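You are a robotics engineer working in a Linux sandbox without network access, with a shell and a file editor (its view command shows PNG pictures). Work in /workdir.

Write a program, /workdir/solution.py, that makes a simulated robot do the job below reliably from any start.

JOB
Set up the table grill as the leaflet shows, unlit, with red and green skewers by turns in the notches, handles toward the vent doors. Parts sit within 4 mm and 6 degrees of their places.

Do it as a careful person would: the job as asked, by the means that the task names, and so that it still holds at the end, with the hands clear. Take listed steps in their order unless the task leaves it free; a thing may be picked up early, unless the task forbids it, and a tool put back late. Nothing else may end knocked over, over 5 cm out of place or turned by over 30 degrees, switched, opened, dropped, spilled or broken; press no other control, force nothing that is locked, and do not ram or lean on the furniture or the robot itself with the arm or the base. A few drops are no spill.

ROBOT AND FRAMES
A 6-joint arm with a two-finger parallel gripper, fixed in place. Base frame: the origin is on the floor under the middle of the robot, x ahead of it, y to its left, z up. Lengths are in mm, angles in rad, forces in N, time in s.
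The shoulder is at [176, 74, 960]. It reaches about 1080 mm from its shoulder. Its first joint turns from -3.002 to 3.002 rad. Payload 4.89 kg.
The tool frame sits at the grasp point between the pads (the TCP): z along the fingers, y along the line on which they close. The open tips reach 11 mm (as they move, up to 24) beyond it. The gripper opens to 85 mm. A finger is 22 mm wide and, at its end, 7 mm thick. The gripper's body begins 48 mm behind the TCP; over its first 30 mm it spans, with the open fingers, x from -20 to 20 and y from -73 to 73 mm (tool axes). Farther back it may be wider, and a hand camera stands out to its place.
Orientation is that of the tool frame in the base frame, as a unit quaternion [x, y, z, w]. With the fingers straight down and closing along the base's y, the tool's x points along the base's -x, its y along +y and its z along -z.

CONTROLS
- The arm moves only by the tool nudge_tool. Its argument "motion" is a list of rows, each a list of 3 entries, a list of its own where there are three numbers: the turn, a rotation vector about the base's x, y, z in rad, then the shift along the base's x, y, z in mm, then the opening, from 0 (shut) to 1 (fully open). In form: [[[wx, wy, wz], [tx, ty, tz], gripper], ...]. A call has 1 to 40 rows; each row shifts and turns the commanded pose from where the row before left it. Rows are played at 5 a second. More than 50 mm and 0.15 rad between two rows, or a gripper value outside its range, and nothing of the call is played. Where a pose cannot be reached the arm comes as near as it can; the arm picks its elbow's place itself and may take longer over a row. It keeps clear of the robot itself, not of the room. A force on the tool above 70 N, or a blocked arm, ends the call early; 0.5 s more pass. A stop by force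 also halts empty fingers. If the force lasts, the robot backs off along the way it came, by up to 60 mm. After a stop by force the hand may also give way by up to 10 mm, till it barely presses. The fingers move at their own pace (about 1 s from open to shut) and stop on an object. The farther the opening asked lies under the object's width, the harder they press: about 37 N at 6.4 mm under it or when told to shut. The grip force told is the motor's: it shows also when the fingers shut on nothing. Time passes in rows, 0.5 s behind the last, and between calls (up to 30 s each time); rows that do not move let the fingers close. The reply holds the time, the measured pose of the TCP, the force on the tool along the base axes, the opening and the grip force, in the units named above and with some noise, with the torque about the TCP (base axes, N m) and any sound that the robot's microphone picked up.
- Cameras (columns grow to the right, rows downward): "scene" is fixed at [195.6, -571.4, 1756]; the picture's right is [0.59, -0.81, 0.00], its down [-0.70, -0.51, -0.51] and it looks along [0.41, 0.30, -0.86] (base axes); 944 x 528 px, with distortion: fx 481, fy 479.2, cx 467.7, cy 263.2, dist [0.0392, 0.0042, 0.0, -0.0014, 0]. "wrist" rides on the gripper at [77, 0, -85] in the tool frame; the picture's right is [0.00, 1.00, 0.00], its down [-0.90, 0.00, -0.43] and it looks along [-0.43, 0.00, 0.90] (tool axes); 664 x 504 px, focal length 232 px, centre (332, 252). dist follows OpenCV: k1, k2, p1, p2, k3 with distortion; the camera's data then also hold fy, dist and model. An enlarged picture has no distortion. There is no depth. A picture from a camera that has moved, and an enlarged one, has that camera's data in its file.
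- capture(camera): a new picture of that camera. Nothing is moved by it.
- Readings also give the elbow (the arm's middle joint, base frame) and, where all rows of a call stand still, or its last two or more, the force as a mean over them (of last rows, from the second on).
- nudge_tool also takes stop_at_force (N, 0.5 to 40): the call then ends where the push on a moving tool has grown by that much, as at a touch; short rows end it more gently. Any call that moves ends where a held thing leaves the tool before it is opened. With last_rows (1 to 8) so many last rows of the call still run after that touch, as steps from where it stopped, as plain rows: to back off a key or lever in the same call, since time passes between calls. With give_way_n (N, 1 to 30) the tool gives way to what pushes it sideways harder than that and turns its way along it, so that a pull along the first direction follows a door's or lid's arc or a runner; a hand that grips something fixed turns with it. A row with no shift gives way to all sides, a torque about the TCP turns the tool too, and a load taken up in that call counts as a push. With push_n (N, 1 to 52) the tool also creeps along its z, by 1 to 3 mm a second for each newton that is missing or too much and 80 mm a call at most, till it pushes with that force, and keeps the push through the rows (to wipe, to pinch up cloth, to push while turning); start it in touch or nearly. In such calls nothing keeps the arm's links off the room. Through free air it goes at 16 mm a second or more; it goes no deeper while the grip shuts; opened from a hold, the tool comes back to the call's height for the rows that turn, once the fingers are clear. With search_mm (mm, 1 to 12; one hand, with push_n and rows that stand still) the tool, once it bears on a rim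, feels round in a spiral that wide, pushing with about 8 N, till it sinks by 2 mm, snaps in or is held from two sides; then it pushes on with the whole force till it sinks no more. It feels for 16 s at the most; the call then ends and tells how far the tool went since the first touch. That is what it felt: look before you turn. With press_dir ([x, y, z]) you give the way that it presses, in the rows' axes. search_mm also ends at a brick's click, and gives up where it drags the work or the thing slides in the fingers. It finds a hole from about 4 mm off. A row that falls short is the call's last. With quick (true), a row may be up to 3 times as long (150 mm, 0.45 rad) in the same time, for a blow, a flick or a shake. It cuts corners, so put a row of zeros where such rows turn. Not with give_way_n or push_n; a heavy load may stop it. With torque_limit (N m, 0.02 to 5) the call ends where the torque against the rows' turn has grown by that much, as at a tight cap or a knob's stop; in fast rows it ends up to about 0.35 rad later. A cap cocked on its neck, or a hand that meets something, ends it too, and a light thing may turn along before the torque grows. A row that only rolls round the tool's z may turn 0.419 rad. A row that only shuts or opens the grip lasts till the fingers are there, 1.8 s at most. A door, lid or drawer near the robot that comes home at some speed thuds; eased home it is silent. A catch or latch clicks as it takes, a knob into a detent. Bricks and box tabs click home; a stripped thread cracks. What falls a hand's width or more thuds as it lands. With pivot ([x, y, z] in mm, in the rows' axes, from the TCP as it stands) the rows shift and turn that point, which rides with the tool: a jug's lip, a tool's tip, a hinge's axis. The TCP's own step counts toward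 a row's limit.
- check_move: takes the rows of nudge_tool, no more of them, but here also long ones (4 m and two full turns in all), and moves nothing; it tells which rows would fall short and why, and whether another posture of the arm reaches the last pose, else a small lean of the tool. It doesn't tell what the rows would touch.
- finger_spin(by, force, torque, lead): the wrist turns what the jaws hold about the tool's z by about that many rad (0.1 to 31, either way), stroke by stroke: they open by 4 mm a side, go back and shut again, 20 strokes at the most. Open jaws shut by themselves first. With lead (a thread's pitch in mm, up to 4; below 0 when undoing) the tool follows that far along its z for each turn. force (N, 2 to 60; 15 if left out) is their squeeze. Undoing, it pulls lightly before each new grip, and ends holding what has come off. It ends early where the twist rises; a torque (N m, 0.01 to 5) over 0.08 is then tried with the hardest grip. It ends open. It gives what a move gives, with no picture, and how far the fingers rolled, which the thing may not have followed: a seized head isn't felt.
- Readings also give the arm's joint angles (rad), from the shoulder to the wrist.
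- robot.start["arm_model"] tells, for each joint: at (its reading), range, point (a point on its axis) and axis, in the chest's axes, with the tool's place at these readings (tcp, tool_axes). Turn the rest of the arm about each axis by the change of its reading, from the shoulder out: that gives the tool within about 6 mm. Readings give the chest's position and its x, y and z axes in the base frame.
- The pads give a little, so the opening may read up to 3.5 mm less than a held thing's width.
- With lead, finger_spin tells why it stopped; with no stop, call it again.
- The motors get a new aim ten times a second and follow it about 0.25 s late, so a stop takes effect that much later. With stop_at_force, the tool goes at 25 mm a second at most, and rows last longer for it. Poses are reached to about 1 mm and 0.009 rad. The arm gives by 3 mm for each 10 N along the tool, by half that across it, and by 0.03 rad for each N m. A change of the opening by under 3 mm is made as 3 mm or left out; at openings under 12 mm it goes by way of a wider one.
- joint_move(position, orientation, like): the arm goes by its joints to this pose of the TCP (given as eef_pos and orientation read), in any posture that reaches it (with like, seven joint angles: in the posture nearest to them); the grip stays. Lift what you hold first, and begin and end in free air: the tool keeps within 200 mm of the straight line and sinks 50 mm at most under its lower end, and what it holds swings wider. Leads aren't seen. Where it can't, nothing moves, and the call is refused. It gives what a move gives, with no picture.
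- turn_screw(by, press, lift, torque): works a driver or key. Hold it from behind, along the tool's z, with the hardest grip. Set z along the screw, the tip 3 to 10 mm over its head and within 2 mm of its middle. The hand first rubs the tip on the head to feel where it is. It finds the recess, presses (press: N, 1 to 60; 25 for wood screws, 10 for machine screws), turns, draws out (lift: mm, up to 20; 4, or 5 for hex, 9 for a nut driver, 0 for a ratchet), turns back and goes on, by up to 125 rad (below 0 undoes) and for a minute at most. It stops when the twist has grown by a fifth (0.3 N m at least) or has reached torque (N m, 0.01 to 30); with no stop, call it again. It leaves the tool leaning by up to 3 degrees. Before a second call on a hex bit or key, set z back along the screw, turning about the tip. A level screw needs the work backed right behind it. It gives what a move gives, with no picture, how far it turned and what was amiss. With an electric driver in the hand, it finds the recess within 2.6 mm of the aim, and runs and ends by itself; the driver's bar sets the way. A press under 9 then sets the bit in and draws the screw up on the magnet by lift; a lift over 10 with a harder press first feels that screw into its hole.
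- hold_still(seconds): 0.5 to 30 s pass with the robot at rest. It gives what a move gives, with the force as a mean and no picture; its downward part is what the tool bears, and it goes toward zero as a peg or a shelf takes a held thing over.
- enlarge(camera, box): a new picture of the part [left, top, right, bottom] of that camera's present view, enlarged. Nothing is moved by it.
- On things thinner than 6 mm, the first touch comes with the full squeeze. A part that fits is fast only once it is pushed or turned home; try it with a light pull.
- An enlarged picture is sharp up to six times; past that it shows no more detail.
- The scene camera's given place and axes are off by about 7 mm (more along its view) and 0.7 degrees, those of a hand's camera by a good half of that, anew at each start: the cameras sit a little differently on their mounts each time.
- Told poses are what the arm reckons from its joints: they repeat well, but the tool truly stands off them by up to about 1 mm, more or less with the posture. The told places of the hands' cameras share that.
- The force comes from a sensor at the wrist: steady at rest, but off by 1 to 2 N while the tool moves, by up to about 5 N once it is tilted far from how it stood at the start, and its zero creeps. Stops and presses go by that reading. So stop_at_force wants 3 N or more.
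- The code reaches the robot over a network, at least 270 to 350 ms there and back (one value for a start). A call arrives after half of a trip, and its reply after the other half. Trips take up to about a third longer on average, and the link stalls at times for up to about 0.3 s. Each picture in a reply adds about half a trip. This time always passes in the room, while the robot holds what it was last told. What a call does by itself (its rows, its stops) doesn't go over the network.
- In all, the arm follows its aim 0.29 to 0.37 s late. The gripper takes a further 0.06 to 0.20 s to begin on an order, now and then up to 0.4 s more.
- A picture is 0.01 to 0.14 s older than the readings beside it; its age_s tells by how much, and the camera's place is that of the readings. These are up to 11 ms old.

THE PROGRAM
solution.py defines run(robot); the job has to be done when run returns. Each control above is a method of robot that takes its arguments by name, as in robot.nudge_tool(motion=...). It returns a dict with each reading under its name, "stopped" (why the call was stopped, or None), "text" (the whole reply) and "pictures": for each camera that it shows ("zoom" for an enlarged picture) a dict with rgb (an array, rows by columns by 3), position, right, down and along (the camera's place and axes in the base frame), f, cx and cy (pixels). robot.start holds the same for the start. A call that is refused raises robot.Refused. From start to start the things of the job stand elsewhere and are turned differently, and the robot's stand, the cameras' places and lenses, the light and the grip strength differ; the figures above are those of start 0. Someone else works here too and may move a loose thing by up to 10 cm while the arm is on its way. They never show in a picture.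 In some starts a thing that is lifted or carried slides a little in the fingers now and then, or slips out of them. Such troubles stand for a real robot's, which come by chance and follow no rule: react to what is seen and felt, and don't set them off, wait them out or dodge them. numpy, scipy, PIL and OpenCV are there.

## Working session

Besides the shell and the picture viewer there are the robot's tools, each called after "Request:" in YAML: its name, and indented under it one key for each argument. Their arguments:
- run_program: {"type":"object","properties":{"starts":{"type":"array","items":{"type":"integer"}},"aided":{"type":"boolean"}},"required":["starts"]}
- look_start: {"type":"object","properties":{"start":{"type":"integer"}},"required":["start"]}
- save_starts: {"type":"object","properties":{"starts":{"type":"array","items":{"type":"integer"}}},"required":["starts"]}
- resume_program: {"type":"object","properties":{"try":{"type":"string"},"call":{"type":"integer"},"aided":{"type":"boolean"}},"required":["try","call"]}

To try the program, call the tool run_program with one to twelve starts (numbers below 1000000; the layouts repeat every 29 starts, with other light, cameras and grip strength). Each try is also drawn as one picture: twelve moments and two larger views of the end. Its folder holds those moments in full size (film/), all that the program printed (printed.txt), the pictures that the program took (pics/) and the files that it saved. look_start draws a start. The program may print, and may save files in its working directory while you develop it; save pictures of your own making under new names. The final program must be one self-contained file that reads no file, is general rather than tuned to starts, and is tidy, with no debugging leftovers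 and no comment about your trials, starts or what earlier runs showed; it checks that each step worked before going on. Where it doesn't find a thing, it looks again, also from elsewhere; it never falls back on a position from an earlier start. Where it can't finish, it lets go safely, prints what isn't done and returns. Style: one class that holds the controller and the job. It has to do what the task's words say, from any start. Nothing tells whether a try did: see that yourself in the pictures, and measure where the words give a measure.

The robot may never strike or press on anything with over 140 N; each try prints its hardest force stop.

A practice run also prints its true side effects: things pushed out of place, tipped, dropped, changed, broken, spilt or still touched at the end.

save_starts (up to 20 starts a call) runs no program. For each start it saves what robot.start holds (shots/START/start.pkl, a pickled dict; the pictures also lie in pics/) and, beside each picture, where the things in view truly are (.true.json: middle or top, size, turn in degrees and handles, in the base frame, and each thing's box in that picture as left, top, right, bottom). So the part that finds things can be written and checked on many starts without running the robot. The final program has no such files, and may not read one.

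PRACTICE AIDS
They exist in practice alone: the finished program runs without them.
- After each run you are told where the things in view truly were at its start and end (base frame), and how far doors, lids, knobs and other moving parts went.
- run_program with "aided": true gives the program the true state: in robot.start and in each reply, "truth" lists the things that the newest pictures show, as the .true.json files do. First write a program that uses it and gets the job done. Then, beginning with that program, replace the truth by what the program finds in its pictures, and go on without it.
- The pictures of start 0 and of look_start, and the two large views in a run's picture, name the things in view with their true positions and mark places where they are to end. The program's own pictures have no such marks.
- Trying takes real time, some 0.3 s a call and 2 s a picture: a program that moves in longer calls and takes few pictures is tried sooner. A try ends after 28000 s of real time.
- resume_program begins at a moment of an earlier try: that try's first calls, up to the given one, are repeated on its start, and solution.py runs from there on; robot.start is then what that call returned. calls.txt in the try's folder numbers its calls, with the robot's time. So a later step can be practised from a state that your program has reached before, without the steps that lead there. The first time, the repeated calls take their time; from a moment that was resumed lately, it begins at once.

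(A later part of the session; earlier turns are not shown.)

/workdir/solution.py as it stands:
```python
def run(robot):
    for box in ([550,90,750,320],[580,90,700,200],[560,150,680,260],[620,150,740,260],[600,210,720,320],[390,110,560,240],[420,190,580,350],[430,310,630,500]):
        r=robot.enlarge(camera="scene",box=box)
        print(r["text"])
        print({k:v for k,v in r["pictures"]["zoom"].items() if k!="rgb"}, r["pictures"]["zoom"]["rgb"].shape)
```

```bash
cd /workdir; cat > tmp/tab.py <<'E'
import json, numpy as np, pickle, glob, os
for s in range(19):
    if not os.path.exists(f'shots/{s}'): continue
    th=json.load(open(f'shots/{s}/pics/000_scene.true.json'))['things']
    for t in json.load(open(f'shots/{s}/pics/000_wrist.true.json'))['things']:
        if not any(t['centre']==u['centre'] for u in th): th.append(t)
    d=pickle.load(open(f'shots/{s}/start.pkl','rb'))
    g=[t for t in th if t['name']=='table grill'][0]
    a=np.radians(g['yaw']); R=np.array([[np.cos(a),-np.sin(a),0],[np.sin(a),np.cos(a),0],[0,0,1]])
    o=np.array(g['centre']); o[2]=g['foot_top_z'][0]
    print('==',s,g['centre'],g['yaw'],g['size'],'eef',d['eef_pos'],d['orientation'],'chest',d['chest position'],'base in G',(R.T@(np.array([60,0,d['chest position'][2]])-o)).round(), 'j',d['joint angles'])
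    print('   cam',(R.T@(d['pictures']['scene']['position']-o)).round(),d['pictures']['scene']['f'],d['pictures']['scene']['rgb'].shape,d['pictures']['wrist']['f'],d['pictures']['wrist']['rgb'].shape, d['pictures']['wrist'].get('dist'))
    out={}
    for t in th:
        if t is g: continue
        p=(R.T@(np.array(t['centre'])-o)).round().astype(int).tolist()
        out.setdefault(t['name'],[]).append(f"{p} y{(t['yaw']-g['yaw']+180)%360-180:.0f}"+(f" t{t['tilt']}" if t['tilt'] not in(0,90) or 'door' in t['name'] else ''))
    print('   '+' | '.join(f"{k.split()[0]}: "+', '.join(v) for k,v in out.items()))
E
python3 tmp/tab.py
```

```text
== 0 [721.0, -339.0, 803.0] -135.0 [270.0, 222.0, 110.0] eef [370.8, -238.1, 1117.1] [0.0, 1.0, 0.002, 0.0] chest [-0.0, -0.1, 959.9] base in G [ 228. -707.  212.] j [-1.005, -0.297, 0.0, 1.885, 1.587, 1.569, -1.004]
   cam [ 536. -207. 1008.] 481.0 (528, 944, 3) 231.6 (504, 664, 3) None
   ash: [-419, 48, 11] y-57 | fire: [-240, 1, 11] y90 | glaze: [-222, -180, 26] y3 | charcoal: [200, -159, 13] y-48, [264, -159, 13] y-48, [328, -160, 13] y-48, [392, -160, 13] y-48 | vent: [-426, -206, -1] y-26 t73, [-344, -151, 5] y0 t61 | notched: [0, -192, 11] y0, [0, -153, 11] y0 | tuna: [167, 62, 10] y4, [223, 12, 10] y0 | leek: [319, 12, 10] y0, [367, 12, 10] y0
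== 1 [750.0, 120.0, 803.0] -90.0 [270.0, 222.0, 110.0] eef [604.4, 89.1, 1049.0] [0.001, 1.0, -0.001, 0.0] chest [0.1, 0.1, 960.2] base in G [ 120. -690.  212.] j [-0.082, 0.127, 0.0, 1.676, 1.803, 1.573, -0.08]
   cam [ 673. -450.  797.] 580.1 (528, 944, 3) 231.6 (504, 664, 3) None
   ash: [-375, 0, 11] y90 | fire: [-240, 0, 11] y90 | glaze: [-203, -208, 26] y176 | charcoal: [200, -160, 13] y-16, [264, -160, 13] y-16, [328, -160, 13] y-16, [392, -160, 13] y-16 | vent: [-449, -192, 2] y66 t52, [-295, -180, 27] y0 t1 | notched: [0, -193, 11] y0, [0, -153, 11] y0 | tuna: [175, 12, 10] y0, [223, 12, 10] y0 | leek: [319, 12, 10] y0, [375, 73, 10] y-176
== 2 [615.0, -374.0, 803.0] -135.0 [270.0, 222.0, 110.0] eef [504.3, -172.9, 1076.3] [-0.001, 1.0, 0.0, 0.0] chest [-0.1, -0.1, 959.9] base in G [ 128. -657.  212.] j [-0.656, -0.068, 0.0, 1.806, 1.738, 1.571, -0.658]
   cam [ 684. -467.  790.] 587.0 (528, 944, 3) 231.6 (504, 664, 3) None
   ash: [-443, 9, 11] y151 t4 | fire: [-240, 1, 11] y90 | glaze: [-192, -199, 26] y69 | charcoal: [200, -159, 13] y-29, [264, -160, 13] y-29, [329, -159, 13] y-29, [392, -159, 13] y-29 | vent: [-450, -194, -2] y-165 t65, [-295, -180, 27] y0 t1 | notched: [0, -192, 11] y0, [0, -153, 11] y0 | tuna: [179, 56, 10] y-1, [223, 13, 10] y0 | leek: [320, 13, 10] y0, [368, 13, 10] y0
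== 3 [580.0, -339.0, 803.0] -135.0 [270.0, 222.0, 110.0] eef [396.9, -239.5, 1056.0] [0.0, 1.0, 0.0, 0.0] chest [0.3, -0.1, 960.0] base in G [ 128. -607.  212.] j [-0.949, -0.223, 0.0, 1.99, 1.768, 1.571, -0.949]
   cam [-681. -360.  967.] 539.2 (528, 944, 3) 231.6 (504, 664, 3) None
   ash: [-435, 49, 11] y18 | fire: [-240, 1, 11] y90 | glaze: [-204, -165, 26] y0 | charcoal: [201, -160, 13] y-39, [264, -160, 13] y-39, [328, -160, 13] y-39, [392, -160, 13] y-39 | vent: [-385, -181, 27] y0 t1, [-295, -180, 27] y0 t1 | notched: [1, -193, 11] y0, [0, -153, 11] y0 | tuna: [175, 12, 10] y0, [223, 12, 10] y0 | leek: [319, 12, 10] y0, [367, 12, 10] y0
== 4 [719.0, -209.0, 803.0] -134.0 [270.0, 222.0, 110.0] eef [557.9, -53.7, 1107.2] [0.0, 1.0, 0.0, 0.001] chest [0.1, 0.0, 959.9] base in G [ 307. -619.  212.] j [-0.379, -0.019, 0.0, 1.681, 1.663, 1.571, -0.379]
   cam [-786. -320.  864.] 539.4 (528, 944, 3) 231.6 (504, 664, 3) None
   ash: [-395, -21, 11] y-48 | fire: [-210, 33, 11] y-94 | glaze: [-216, -191, 26] y20 | charcoal: [202, -158, 13] y-53, [265, -158, 13] y-53, [330, -157, 13] y-53, [393, -157, 13] y-53 | vent: [-398, -210, -1] y6 t73, [-264, -216, -1] y-52 t73 | notched: [2, -192, 11] y0, [-22, -151, 11] y-179 | tuna: [176, 14, 10] y0, [223, 14, 10] y0 | leek: [320, 14, 10] y0, [367, 14, 10] y0
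== 5 [585.0, -339.0, 803.0] -136.0 [270.0, 222.0, 110.0] eef [147.1, -451.0, 1057.4] [0.0, 1.0, 0.002, 0.0] chest [-0.1, -0.1, 959.9] base in G [ 142. -609.  212.] j [-1.676, -0.101, 0.0, 1.885, 1.78, 1.571, -1.676]
   cam [-523. -579.  964.] 621.8 (528, 944, 3) 231.6 (504, 664, 3) None
   ash: [-424, 39, 11] y133 | fire: [-240, -1, 11] y90 | glaze: [-189, -174, 26] y43 | charcoal: [200, -160, 13] y-42, [264, -159, 13] y-42, [328, -160, 13] y-42, [392, -159, 13] y-42 | vent: [-359, -192, 13] y54 t92, [-280, -216, -1] y43 t73 | notched: [0, -193, 11] y0, [0, -153, 11] y0 | tuna: [174, 12, 10] y0, [223, 12, 10] y0 | leek: [319, 12, 10] y0, [367, 13, 10] y0
== 6 [758.0, 125.0, 803.0] -92.0 [270.0, 222.0, 110.0] eef [602.0, 149.6, 1121.4] [0.0, 1.0, 0.0, 0.001] chest [0.0, -0.2, 959.8] base in G [ 149. -693.  212.] j [0.028, 0.127, 0.0, 1.489, 1.62, 1.571, 0.028]
   cam [-748. -714. 1132.] 705.8 (528, 944, 3) 231.6 (504, 664, 3) None
   ash: [-422, 50, 11] y-80 | fire: [-258, -3, 11] y-93 | glaze: [-193, -198, 26] y0 | charcoal: [201, -160, 13] y-37, [265, -160, 13] y-37, [329, -160, 13] y-37, [393, -159, 13] y-37 | vent: [-432, -167, 9] y-104 t103, [-250, -185, 5] y-91 t62 | notched: [38, -207, 11] y-176, [0, -153, 11] y0 | tuna: [176, 12, 10] y0, [224, 12, 10] y0 | leek: [320, 12, 10] y0, [367, 13, 10] y0
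== 7 [483.0, 654.0, 803.0] -45.0 [270.0, 222.0, 110.0] eef [213.2, 465.5, 1110.0] [0.0, 1.0, 0.0, 0.0] chest [-0.0, 0.0, 960.1] base in G [ 163. -762.  212.] j [0.976, -0.045, 0.0, 1.698, 1.653, 1.571, 0.976]
   cam [ 677. -399.  904.] 602.7 (528, 944, 3) 231.6 (504, 664, 3) None
   ash: [-438, 31, 11] y117 | fire: [-211, 54, 11] y-92 | glaze: [-224, -226, 22] y109 t16 | charcoal: [200, -161, 13] y-66, [264, -161, 13] y-66, [328, -160, 13] y-66, [392, -161, 13] y-66 | vent: [-317, -192, 12] y-95 t89, [-188, -137, 5] y-58 t62 | notched: [0, -192, 11] y0, [0, -153, 11] y0 | tuna: [175, 11, 10] y0, [224, -2, 10] y8 | leek: [320, 11, 10] y0, [370, 73, 10] y171
== 8 [410.0, 650.0, 803.0] -45.0 [270.0, 222.0, 110.0] eef [-49.3, 430.7, 1102.5] [0.0, 1.0, 0.001, 0.0] chest [-0.0, 0.1, 960.0] base in G [ 212. -707.  212.] j [1.513, -0.159, 0.0, 1.82, 1.663, 1.571, 1.513]
   cam [ 626. -221.  913.] 468.9 (528, 944, 3) 231.6 (504, 664, 3) None
   ash: [-421, 49, 11] y104 | fire: [-240, 0, 11] y90 | glaze: [-180, -192, 26] y-9 | charcoal: [199, -160, 13] y-49, [264, -159, 13] y-49, [327, -159, 13] y-49, [392, -160, 13] y-49 | vent: [-471, -165, -3] y72 t62, [-367, -220, 3] y118 t58 | notched: [-1, -193, 11] y0, [0, -153, 11] y0 | tuna: [175, 12, 10] y0, [223, 12, 10] y0 | leek: [318, 13, 10] y0, [366, 13, 10] y0
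== 9 [721.0, -410.0, 803.0] -135.0 [270.0, 222.0, 110.0] eef [615.6, -10.0, 1128.3] [0.0, 1.0, 0.0, 0.0] chest [0.2, 0.0, 959.9] base in G [ 177. -757.  212.] j [-0.262, 0.112, 0.0, 1.491, 1.602, 1.571, -0.262]
   cam [ 609. -235.  932.] 480.0 (528, 944, 3) 231.6 (504, 664, 3) None
   ash: [-439, -11, 11] y134 | fire: [-240, 0, 11] y90 | glaze: [-240, -155, 26] y105 | charcoal: [199, -160, 13] y-16, [264, -159, 13] y-16, [328, -160, 13] y-16, [392, -160, 13] y-16 | vent: [-451, -197, 2] y42 t52, [-327, -199, 5] y121 t62 | notched: [0, -192, 11] y0, [0, -153, 11] y0 | tuna: [175, 12, 10] y0, [223, 12, 10] y0 | leek: [319, 12, 10] y0, [367, 12, 10] y0
== 10 [544.0, -304.0, 803.0] -135.0 [270.0, 222.0, 110.0] eef [213.3, -574.4, 1121.9] [0.0, 1.0, 0.0, 0.0] chest [-0.1, 0.0, 959.9] base in G [ 127. -557.  212.] j [-1.538, 0.208, 0.0, 1.395, 1.602, 1.571, -1.538]
   cam [-763. -641. 1166.] 634.8 (528, 944, 3) 231.6 (504, 664, 3) None
   ash: [-388, 50, 11] y-74 | fire: [-240, 0, 11] y90 | glaze: [-206, -165, 26] y0 | charcoal: [199, -160, 13] y-50, [264, -159, 13] y-50, [328, -160, 13] y-50, [392, -160, 13] y-50 | vent: [-437, -148, 5] y-68 t86, [-296, -180, 27] y0 t1 | notched: [0, -192, 11] y0, [0, -153, 11] y0 | tuna: [175, 12, 10] y0, [223, 12, 10] y0 | leek: [319, 12, 10] y0, [367, 12, 10] y0
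== 11 [622.0, -436.0, 803.0] -135.0 [270.0, 222.0, 110.0] eef [441.8, -362.5, 1064.0] [0.001, 1.0, 0.0, 0.0] chest [0.2, -0.0, 960.2] base in G [  89. -706.  212.] j [-1.018, 0.059, 0.0, 1.712, 1.772, 1.571, -1.016]
   cam [-722. -972.  948.] 705.8 (528, 944, 3) 231.6 (504, 664, 3) None
   ash: [-422, 1, 11] y-98 | fire: [-240, 1, 11] y90 | glaze: [-188, -156, 26] y-72 | charcoal: [201, -158, 13] y-30, [264, -158, 13] y-30, [328, -158, 13] y-30, [392, -158, 13] y-30 | vent: [-395, -214, -1] y33 t73, [-337, -158, 13] y101 t91 | notched: [-13, -206, 11] y174, [1, -152, 11] y0 | tuna: [175, 13, 10] y0, [223, 13, 10] y0 | leek: [319, 13, 10] y0, [367, 13, 10] y0
== 12 [579.0, -410.0, 803.0] -135.0 [270.0, 222.0, 110.0] eef [504.9, -305.2, 1033.3] [0.0, 1.0, 0.0, 0.0] chest [-0.1, 0.0, 960.1] base in G [  77. -657.  212.] j [-0.852, 0.108, 0.0, 1.74, 1.847, 1.571, -0.852]
   cam [ 596. -603.  745.] 590.4 (528, 944, 3) 231.6 (504, 664, 3) None
   ash: [-375, 1, 11] y90 | fire: [-238, 76, 11] y99 | glaze: [-170, -177, 26] y94 | charcoal: [199, -160, 13] y-71, [264, -159, 13] y-71, [327, -159, 13] y-71, [391, -159, 13] y-71 | vent: [-482, -107, -3] y-63 t62, [-284, -214, -1] y61 t73 | notched: [0, -192, 11] y0, [-1, -152, 11] y0 | tuna: [175, 12, 10] y0, [222, 13, 10] y0 | leek: [318, 13, 10] y0, [366, 13, 10] y0
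== 13 [706.0, 224.0, 803.0] -89.0 [270.0, 222.0, 110.0] eef [491.0, 356.2, 1093.5] [-0.001, 1.0, -0.001, 0.002] chest [-0.1, 0.0, 960.1] base in G [ 213. -650.  212.] j [0.45, 0.126, 0.0, 1.564, 1.691, 1.574, 0.449]
   cam [ 555. -206.  954.] 598.3 (528, 944, 3) 231.6 (504, 664, 3) None
   ash: [-362, 80, 11] y-88 | fire: [-240, 0, 11] y90 | glaze: [-204, -204, 26] y-124 | charcoal: [200, -160, 13] y-54, [264, -160, 13] y-54, [328, -160, 13] y-54, [392, -160, 13] y-54 | vent: [-385, -180, 27] y0 t1, [-303, -205, -1] y0 t73 | notched: [1, -193, 11] y0, [0, -153, 11] y0 | tuna: [175, 12, 10] y0, [223, 12, 10] y0 | leek: [319, 12, 10] y0, [367, 12, 10] y0
== 14 [583.0, -414.0, 803.0] -134.0 [270.0, 222.0, 110.0] eef [165.4, -536.0, 1115.6] [0.0, 1.0, -0.001, 0.0] chest [-0.0, 0.1, 959.9] base in G [  65. -664.  212.] j [-1.625, 0.089, 0.0, 1.548, 1.639, 1.569, -1.625]
   cam [-629. -403.  955.] 443.4 (528, 944, 3) 231.6 (504, 664, 3) None
   ash: [-418, -17, 11] y61 | fire: [-240, 1, 11] y90 | glaze: [-205, -165, 26] y0 | charcoal: [199, -160, 13] y-31, [264, -161, 13] y-31, [327, -161, 13] y-31, [392, -161, 13] y-31 | vent: [-447, -209, -3] y59 t62, [-295, -179, 27] y0 t1 | notched: [-1, -192, 11] y0, [38, -150, 11] y8 | tuna: [175, 12, 10] y0, [223, 11, 10] y0 | leek: [319, 11, 10] y0, [367, 11, 10] y0
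== 15 [593.0, -341.0, 803.0] -135.0 [270.0, 222.0, 110.0] eef [217.5, -489.4, 1129.0] [0.001, 1.0, 0.001, 0.0] chest [-0.2, -0.1, 960.0] base in G [ 136. -618.  212.] j [-1.524, 0.01, 0.0, 1.595, 1.604, 1.571, -1.522]
   cam [-1036.  -858.  1425.] 705.8 (528, 944, 3) 231.6 (504, 664, 3) None
   ash: [-417, 34, 11] y47 | fire: [-240, -1, 11] y90 | glaze: [-209, -185, 26] y-169 | charcoal: [201, -160, 13] y-41, [264, -160, 13] y-41, [328, -160, 13] y-41, [392, -160, 13] y-41 | vent: [-385, -181, 27] y0 t1, [-325, -206, -1] y4 t73 | notched: [1, -193, 11] y0, [0, -153, 11] y0 | tuna: [175, 12, 10] y0, [223, 12, 10] y0 | leek: [319, 12, 10] y0, [367, 12, 10] y0
== 16 [687.0, -374.0, 803.0] -134.0 [270.0, 222.0, 110.0] eef [376.4, -240.4, 1065.1] [0.0, 1.0, 0.0, 0.0] chest [-0.0, -0.0, 960.0] base in G [ 167. -711.  212.] j [-0.993, -0.269, 0.0, 2.0, 1.731, 1.571, -0.993]
   cam [-652. -321.  998.] 515.5 (528, 944, 3) 231.6 (504, 664, 3) None
   ash: [-433, 49, 11] y40 | fire: [-240, 1, 11] y90 | glaze: [-209, -202, 26] y165 | charcoal: [199, -160, 13] y-40, [263, -162, 13] y-40, [327, -161, 13] y-40, [391, -162, 13] y-40 | vent: [-432, -212, 2] y176 t52, [-296, -179, 27] y0 t1 | notched: [32, -200, 11] y-180, [38, -143, 11] y6 | tuna: [185, 62, 10] y2, [223, 11, 10] y0 | leek: [319, 11, 10] y0, [367, 11, 10] y0
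== 17 [675.0, -398.0, 803.0] -138.0 [270.0, 222.0, 110.0] eef [565.7, -136.8, 1079.7] [0.0, 1.0, 0.0, 0.0] chest [-0.1, -0.1, 960.1] base in G [ 191. -707.  212.] j [-0.524, 0.045, 0.0, 1.686, 1.731, 1.571, -0.524]
   cam [ 612. -416.  876.] 592.5 (528, 944, 3) 231.6 (504, 664, 3) None
   ash: [-369, 91, 11] y-89 | fire: [-240, 1, 11] y90 | glaze: [-179, -156, 26] y-105 | charcoal: [200, -159, 13] y-56, [263, -160, 13] y-56, [328, -161, 13] y-56, [391, -160, 13] y-56 | vent: [-363, -221, 2] y135 t52, [-275, -194, 7] y-110 t64 | notched: [-1, -193, 11] y0, [0, -153, 11] y0 | tuna: [175, 12, 10] y0, [223, 12, 10] y0 | leek: [318, 65, 10] y9, [367, 11, 10] y0
== 18 [694.0, -512.0, 803.0] -137.0 [270.0, 222.0, 110.0] eef [555.5, 0.6, 1105.3] [0.0, 1.0, 0.0, 0.001] chest [-0.0, -0.0, 959.8] base in G [ 114. -807.  212.] j [-0.272, -0.031, 0.0, 1.698, 1.669, 1.571, -0.272]
   cam [ 635. -585.  759.] 588.0 (528, 944, 3) 231.6 (504, 664, 3) None
   ash: [-387, 30, 11] y-91 | fire: [-239, 3, 11] y90 | glaze: [-195, -224, 22] y17 t16 | charcoal: [200, -161, 13] y-49, [263, -162, 13] y-49, [327, -163, 13] y-49, [391, -163, 13] y-49 | vent: [-429, -183, 12] y-31 t92, [-355, -213, -1] y69 t73 | notched: [-1, -193, 11] y0, [0, -153, 11] y0 | tuna: [176, 11, 10] y0, [224, 10, 10] y0 | leek: [319, 10, 10] y0, [368, 9, 10] y0
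```

```bash
cd /workdir
cat > tmp/base.py <<'E'
import numpy as np, pickle, json
from scipy.spatial.transform import Rotation as Rot
def Rz(a): return Rot.from_euler('z',a,degrees=True).as_matrix()
def Rx(a): return Rot.from_euler('x',a,degrees=True).as_matrix()
def Ry(a): return Rot.from_euler('y',a,degrees=True).as_matrix()
DOWN=np.array([[-1,0,0],[0,1,0],[0,0,-1.]])
class X:
    def __init__(s,robot):
        s.r=robot; s.last=robot.start; s.g=1.0; s.log=[]
        g=[t for t in robot.start['truth'] if t['name']=='table grill'][0]
        s.R=Rz(g['yaw']); s.o=np.array(g['centre']); s.o[2]=748
    def pose(s): return np.array(s.last['eef_pos'],float),Rot.from_quat(s.last['orientation']).as_matrix()
    def go(s,p,R,g=None,**kw):
        p=s.R@np.array(p,float)+s.o; R=s.R@R
        p0,R0=s.pose()
        if g is not None: s.g=g
        w=Rot.from_matrix(R@R0.T).as_rotvec(); d=p-p0
        n=int(max(np.linalg.norm(w)/.13,np.linalg.norm(d)/40))+1
        s.last=s.r.nudge_tool(motion=[[list(w/n),list(d/n),s.g]]*n+[[[0,0,0],[0,0,0],s.g]],**kw)
        p1,R1=s.pose()
        print('go',(s.R.T@(p1-s.o)).round(1),'err',(p1-p).round(1),np.degrees(Rot.from_matrix(R1@R.T).as_rotvec()).round(2),s.last['stopped'],list(s.last.get('pictures',{})),s.last['joint angles'],s.last['gripper_width'],s.last['contact_force'])
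    def tool(s,az,lean=0):
        # camera looks toward azimuth az (G frame); lean>0 tips the fingers further that way
        return Rz(az)@Ry(-lean)@DOWN
    def view(s,target,dist,az,lean):
        R=s.tool(az,lean); al=R@np.array([-.43,0,.903]); c=np.array(target)-al*dist
        s.go(c-R@np.array([77,0,-85]),R)
    def keep(s,r):
        s.log.append({k:v for k,v in r.items() if k!='pictures'}|{'eef':s.last['eef_pos'],'q':s.last['orientation']})
    def zoom(s,k,cam='wrist',c=(332,252)):
        w,h=(332/k,252/k) if cam=='wrist' else (472/k,264/k)
        r=s.r.enlarge(camera=cam,box=[int(c[0]-w),int(c[1]-h),int(c[0]+w),int(c[1]+h)]); s.keep(r); return r
    def proj(s,pic,p):
        d=np.array(p)-pic['position']; z=d@pic['along']
        return pic['cx']+pic['f']*(d@pic['right'])/z,pic['cy']+pic['f']*(d@pic['down'])/z
E
cat tmp/base.py > solution.py; cat >> solution.py <<'E'
def run(robot):
    x=X(robot)
    print(robot.start['truth'][0])
    x.go([0,-250,330],x.tool(90))
    print(x.last['text'])
    for az,lean,d in [(90,-25,380),(90,0,380),(0,-10,380),(180,-10,380),(45,0,380),(135,0,380),(90,25,380)]:
        x.view([0,-30,90],d,az,lean)
        r=x.zoom(2)
    print(r['text'], list(r))
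    x.view([-55,-108,50],260,90,20); x.zoom(4)
    x.view([-55,-108,50],260,90,-15); x.zoom(4)
    x.view([-55,-108,50],260,20,-5); x.zoom(4)
    x.view([-295,-180,25],260,90,20); x.zoom(4)
    x.view([-295,-180,25],260,90,-25); x.zoom(4)
    x.view([-295,-180,25],260,0,10); x.zoom(4)
    sc=robot.start['pictures']['scene']
    for az in (90,0):
      for g in (1,0.15):
        x.go([-200,-150,350],x.tool(az),g)
        x.go([-200,-150,350],x.tool(az),g)
        x.zoom(3,'scene',x.proj(sc,np.array(x.last['eef_pos'])+[0,0,60]))
    pickle.dump(x.log,open('log.pkl','wb'))
E
```

```text
(no output)
```

Request:
run_program:
  starts: [3]
  aided: true

```text
start 3: the program ran to its end; ended at 70 s after 39 calls; force stops 0; side effects: none; picture: runs/004_start3/film.png
truly, at the start (base frame, mm): table grill middle [580.0, -339.0, 803.0], turned -135.0 degrees; ash pan middle [922.0, -66.0, 759.0], turned -117.0 degrees; fire grate middle [750.0, -170.0, 759.0], turned -45.0 degrees; glaze pot middle [608.0, -78.0, 774.0], turned -135.0 degrees; charcoal log middle [325.0, -368.0, 761.0], turned -174.0 degrees; charcoal log middle [280.0, -413.0, 761.0], turned -174.0 degrees; charcoal log middle [235.0, -458.0, 761.0], turned -174.0 degrees; charcoal log middle [190.0, -503.0, 761.0], turned -174.0 degrees; vent door middle [724.0, 61.0, 775.0], turned -135.0 degrees; vent door middle [661.0, -3.0, 775.0], turned -135.0 degrees; notched rail middle [443.0, -203.0, 759.0], turned -135.0 degrees; notched rail middle [472.0, -231.0, 759.0], turned -135.0 degrees; tuna skewer middle [465.0, -471.0, 758.0], turned -135.0 degrees; leek skewer middle [363.0, -573.0, 758.0], turned -135.0 degrees; tuna skewer middle [431.0, -505.0, 758.0], turned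 -135.0 degrees; leek skewer middle [329.0, -607.0, 758.0], turned -135.0 degrees
truly, at the end (base frame, mm): table grill middle [580.0, -339.0, 803.0], turned -135.0 degrees; ash pan middle [922.0, -66.0, 759.0], turned -117.0 degrees; fire grate middle [750.0, -170.0, 759.0], turned -45.0 degrees; glaze pot middle [608.0, -78.0, 774.0], turned -135.0 degrees; charcoal log middle [325.0, -368.0, 761.0], turned -174.0 degrees; charcoal log middle [280.0, -413.0, 761.0], turned -174.0 degrees; charcoal log middle [235.0, -458.0, 761.0], turned -174.0 degrees; charcoal log middle [190.0, -503.0, 761.0], turned -174.0 degrees; vent door middle [724.0, 61.0, 775.0], turned -135.0 degrees; vent door middle [661.0, -3.0, 775.0], turned -135.0 degrees; notched rail middle [443.0, -203.0, 759.0], turned -135.0 degrees; notched rail middle [472.0, -231.0, 759.0], turned -135.0 degrees; leek skewer middle [363.0, -573.0, 758.0], turned -135.0 degrees; tuna skewer middle [431.0, -505.0, 758.0], turned -135.0 degrees; leek skewer middle [329.0, -607.0, 758.0], turned -135.0 degrees; tuna skewer middle [397.0, -539.0, 758.0], turned -135.0 degrees
.0, 1.581, 1.682, 1.573, 0.895] 85.1 [0.0, -0.5, 0.3]
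go [ 60.6 -91.4 347.7] err [ 0.1  0.6 -0.4] [-0.34  0.23  0.23] None [] [-0.913, 0.031, 0.0, 1.66, 1.693, 1.576, -0.916] 85.1 [0.7, 0.4, 0.0]
go [   0.5 -217.4  287.7] err [-0.4 -0.3  0.3] [ 0.05 -0.39  0.13] None [] [-0.813, -0.424, 0.0, 2.347, 2.363, 1.553, -0.024] 85.1 [1.4, -0.9, 0.8]
2.00 times; it has an f, cx and cy of its own ['stopped', 'text', '2.00 times; it has an f, cx and cy of its own', 'truth', 'pictures']
go [ -54.4 -191.5  178.8] err [-0.1 -0.7 -0. ] [-0.01  0.18  0.08] None [] [-0.644, -0.066, 0.0, 2.375, 2.653, 1.62, 0.131] 85.1 [0.7, -0.8, 0.8]
go [ -54.7 -103.6  204.2] err [-0.8  0.3  0.5] [0.19 0.09 0.14] None [] [-0.7, 0.295, 0.0, 1.681, 1.712, 1.548, 0.08] 85.1 [-0.3, 0.5, -0.2]
go [ -75.2 -115.   201.5] err [ 0.2 -0.3 -0.7] [-0.15  0.16 -0.41] None [] [-0.686, 0.168, 0.0, 1.899, 2.044, 1.491, 1.326] 85.1 [0.8, 0.2, 0.1]
go [-295.7 -264.2  153.6] err [ 0.3  0.7 -0.2] [0.04 0.06 0.25] None [] [-0.04, 0.234, 0.0, 2.098, 2.592, 1.805, 0.712] 85.1 [0.6, -0.5, 0.5]
go [-294.2 -148.1  175.6] err [-0.5 -0.6  0.1] [ 0.25  0.05 -0.23] None [] [-0.335, 0.571, 0.0, 1.354, 1.527, 1.381, 0.414] 85.1 [-1.5, 0.2, -0.3]
go [-356.6 -180.1  166.7] err [0.9 1.  0.2] [ 0.07  0.22 -0.03] None [] [-0.096, 0.518, 0.0, 1.485, 1.888, 1.705, 2.269] 85.1 [0.1, -0.7, 0.1]
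go [-199.5 -150.   349.8] err [-0.4 -0.4 -0.2] [ 0.02 -0.26 -0.03] None [] [-0.405, 0.131, 0.0, 1.546, 1.682, 1.569, 0.38] 85.1 [0.0, -0.2, 0.4]
go [-199.5 -150.   349.7] err [-0.4 -0.3 -0.3] [ 0.13  0.32 -0.13] None [] [-0.405, 0.136, 0.0, 1.539, 1.67, 1.569, 0.38] 85.1 [0.1, 0.0, 0.1]
go [-199.6 -149.8  349.8] err [-0.2 -0.4 -0.2] [-0.09 -0.21 -0.18] None [] [-0.405, 0.131, 0.0, 1.546, 1.682, 1.571, 0.382] 13.2 [0.1, -0.4, 0.5]
go [-200.6 -150.3  350.8] err [0.2 0.6 0.8] [-0.09 -0.21  0.48] None [] [-0.403, 0.133, 0.0, 1.543, 1.679, 1.571, 0.375] 13.2 [0.2, 0.0, 0.4]
go [-200.7 -150.4  348.9] err [ 0.2  0.8 -1.1] [ 0.15 -0.06 -0.23] None [] [-0.403, 0.134, 0.0, 1.545, 1.679, 1.567, 1.955] 85.1 [0.4, 0.1, 0.6]
go [-199.7 -150.   349.8] err [-0.3 -0.2 -0.2] [ 0.15 -0.06 -0.08] None [] [-0.405, 0.133, 0.0, 1.543, 1.676, 1.567, 1.951] 85.1 [0.1, 0.1, 0.4]
go [-199.7 -150.   349.8] err [-0.3 -0.2 -0.2] [ 0.15 -0.06 -0.08] None [] [-0.405, 0.133, 0.0, 1.543, 1.677, 1.567, 1.951] 21.1 [0.1, 0.1, 0.3]
go [-200.1 -148.8  351.1] err [ 0.9 -0.8  1.1] [-0.3   0.12  0.39] None [] [-0.401, 0.136, 0.0, 1.536, 1.672, 1.576, 1.948] 12.5 [0.2, 0.0, 0.5]
```

```bash
cd /workdir; head -c 2500 runs/004_start3/printed.txt; ls runs/004_start3 runs/004_start3/pics | tr '\n' ' '; cat > tmp/mont.py <<'E'
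import cv2, sys, numpy as np, glob
def mont(files,out,cols=2,scale=1.0):
    ims=[cv2.imread(f) if isinstance(f,str) else f for f in files]
    h=max(i.shape[0] for i in ims); w=max(i.shape[1] for i in ims)
    rows=(len(ims)+cols-1)//cols
    M=np.zeros((rows*h,cols*w,3),np.uint8)
    for k,i in enumerate(ims):
        i=i.copy()
        if isinstance(files[k],str): cv2.putText(i,files[k].split('/')[-1][:-4],(4,14),0,.5,(0,255,255),1)
        M[k//cols*h:k//cols*h+i.shape[0],k%cols*w:k%cols*w+i.shape[1]]=i
    if scale!=1: M=cv2.resize(M,None,fx=scale,fy=scale,interpolation=cv2.INTER_AREA)
    cv2.imwrite(out,M)
if __name__=='__main__':
    run=glob.glob(f'/workdir/runs/{int(sys.argv[1]):03d}_*')[0]
    fs=[glob.glob(f'{run}/pics/{int(n):03d}_*.png')[0] for n in sys.argv[4:]]
    mont(fs,'/workdir/tmp/m.png',int(sys.argv[2]),float(sys.argv[3]))
E
python3 tmp/mont.py 4 3 1 1 2 3 4 5 7
```

```text
{'name': 'table grill', 'centre': [580.0, -339.0, 803.0], 'size': [270.0, 222.0, 110.0], 'yaw': -135.0, 'tilt': 0, 'foot_top_z': [748.0, 858.0]}
go [ 3.000e-01 -2.500e+02  3.299e+02] err [-0.2 -0.2 -0.1] [-0.04 -0.11 -0.18] None [] [-0.803, -0.323, 0.0, 2.005, 1.684, 1.571, -0.014] 85.1 [0.6, -0.3, 0.5]
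clock: 2.5
eef_pos: [403.0, -162.4, 1077.9]
orientation: [0.384, 0.923, 0.0, 0.001]
contact_force: [0.6, -0.3, 0.5]
ft_torque: [0.06, 0.08, 0.0]
gripper_width: 85.1
gripper_force: 0.0
joint angles: [-0.803, -0.323, 0.0, 2.005, 1.684, 1.571, -0.014]
elbow: [-29.0, 102.2, 1363.1]
joints allow a turn about the tool's z of: [2.967, -2.967]
chest position: [0.3, -0.1, 960.0]
chest axes: [[1.0, 0.0, 0.0], [0.0, 1.0, 0.0], [0.0, 0.0, 1.0]]
go [1.000e-01 1.300e+00 3.605e+02] err [ 0.2 -0.4  0. ] [0.11 0.05 0.32] None [] [-0.794, 0.576, 0.0, 0.855, 0.993, 1.576, -0.012] 85.1 [-0.5, 0.7, -0.3]
go [ 1.000e-01 -1.172e+02  3.482e+02] err [-0.6  0.5  0.1] [ 0.11 -0.04 -0.28] None [] [-0.799, 0.0, 0.0, 1.689, 1.688, 1.569, -0.009] 85.1 [0.8, -0.3, -0.3]
go [-40.1 -30.3 358.4] err [-0.4  0.1 -0.8] [ 0.17 -0.    0.37] None [] [-0.799, 0.202, 0.0, 1.447, 1.642, 1.395, 1.552] 85.1 [0.1, -0.1, 0.3]
go [ 40.8 -30.2 358.3] err [-0.5 -0.2 -0.9] [ 0.32 -0.05  0.08] None [] [-0.796, 0.202, 0.0, 1.447, 1.649, 1.74, -1.583] 85.1 [0.2, 0.0, 0.2]
go [-61.  -92.2 349.3] err [-0.9  0.7  1.2] [-0.08  0.08 -0.32] None [] [-0.681, 0.101, 0.0, 1.581, 1.682, 1.573, 0.895] 85.1 [0.0, -0.5, 0.3]
go [ 60.6 -91.4 347.7] err [ 0.1  0.6 -0.4] [-0.34  0.23  0.23] None [] [-0.913, 0.031, 0.0, 1.66, 1.693, 1.576, -0.916] 85.1 [0.7, 0.4, 0.0]
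go [   0.5 -217.4  287.7] err [-0.4 -0.3  0.3] [ 0.05 -0.39  0.13] None [] [-0.813, -0.424, 0.0, 2.347, 2.363, 1.553, -0.024] 85.1 [1.4, -0.9, 0.8]
2.00 times; it has an f, cx and cy of its own ['stopped', 'text', '2.00 times; it has an f, cx and cy of its own', 'truth', 'pictures']
go [ -54.4 -191.5  178.8] err [-0.1 -0.7 -0. ] [-0.01  0.18  0.08] None [] [-0.644, -0.066, 0.0, 2.375, 2.653, 1.62, 0.131] 85.1 [0.7, -0.8, 0.8]
go [ -54.7 -103.6  204.2] err [-0.8  0.3  0.5] [0.19 0.09 0.14] None [] [-0.7, 0.295, 0.0, 1.681, 1.712, 1.548, 0.08] 85.1 [-0.3, 0.5, -0.2]
go [ -75.2 -115.   201.5] err [ 0.2 -0.3 -0.7] [-0.15  0.16 -0.41] None [] [-0.686, 0.168, 0.0, 1.899, 2.044, 1.491, 1.326] 85.1 [0.8, 0.2, 0.1]
go [-295.7 -264.2  153.6] err [ 0.3  0.7 -0.2] [0.04 0.06 0.25] None [] [-0.04, 0.234, 0.0, 2.098, 2.592, 1.805, 0.712] 85.1 [0.6, -0.5, 0.5]
go [-294.2 -148.1 runs/004_start3: calls.txt film film.png log.pkl pics printed.txt solution.py  runs/004_start3/pics: 000_scene.json 000_scene.png 000_wrist.json 000_wrist.png 003_zoom.json 003_zoom.png 006_zoom.json 006_zoom.png 009_zoom.json 009_zoom.png 012_zoom.json 012_zoom.png 015_zoom.json 015_zoom.png 017_zoom.json 017_zoom.png 020_zoom.json 020_zoom.png 022_zoom.json 022_zoom.png 025_zoom.json 025_zoom.png 027_zoom.json 027_zoom.png 030_zoom.json 030_zoom.png 032_zoom.json 032_zoom.png 035_zoom.json 035_zoom.png 039_zoom.json 039_zoom.png 042_zoom.json 042_zoom.png 046_zoom.json 046_zoom.png 049_zoom.json 049_zoom.png Traceback (most recent call last):
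  File "/workdir/tmp/mont.py", line 15, in <module>
    fs=[glob.glob(f'{run}/pics/{int(n):03d}_*.png')[0] for n in sys.argv[4:]]
        ~~~~~~~~~~~~~~~~~~~~~~~~~~~~~~~~~~~~~~~~~~~^^^
IndexError: list index out of range
```

View /workdir/tmp/m.png

```text
The path /workdir/tmp/m.png does not exist. Please provide a valid path.
```

```bash
cd /workdir; cat runs/004_start3/calls.txt | cut -c1-150 | head -8; python3 tmp/mont.py 4 3 1 3 6 9 12 15 20; cp tmp/m.png tmp/a.png;  python3 tmp/mont.py 4 3 1 22 25 27 30 32 35; cp tmp/m.png tmp/b.png; python3 tmp/mont.py 4 2 1 39 42 46 49
```

```text
1 2.5 s nudge_tool
2 5.0 s nudge_tool
3 5.4 s enlarge
4 7.5 s nudge_tool
5 7.8 s enlarge
6 11.8 s nudge_tool
7 12.1 s enlarge
8 18.4 s nudge_tool
```

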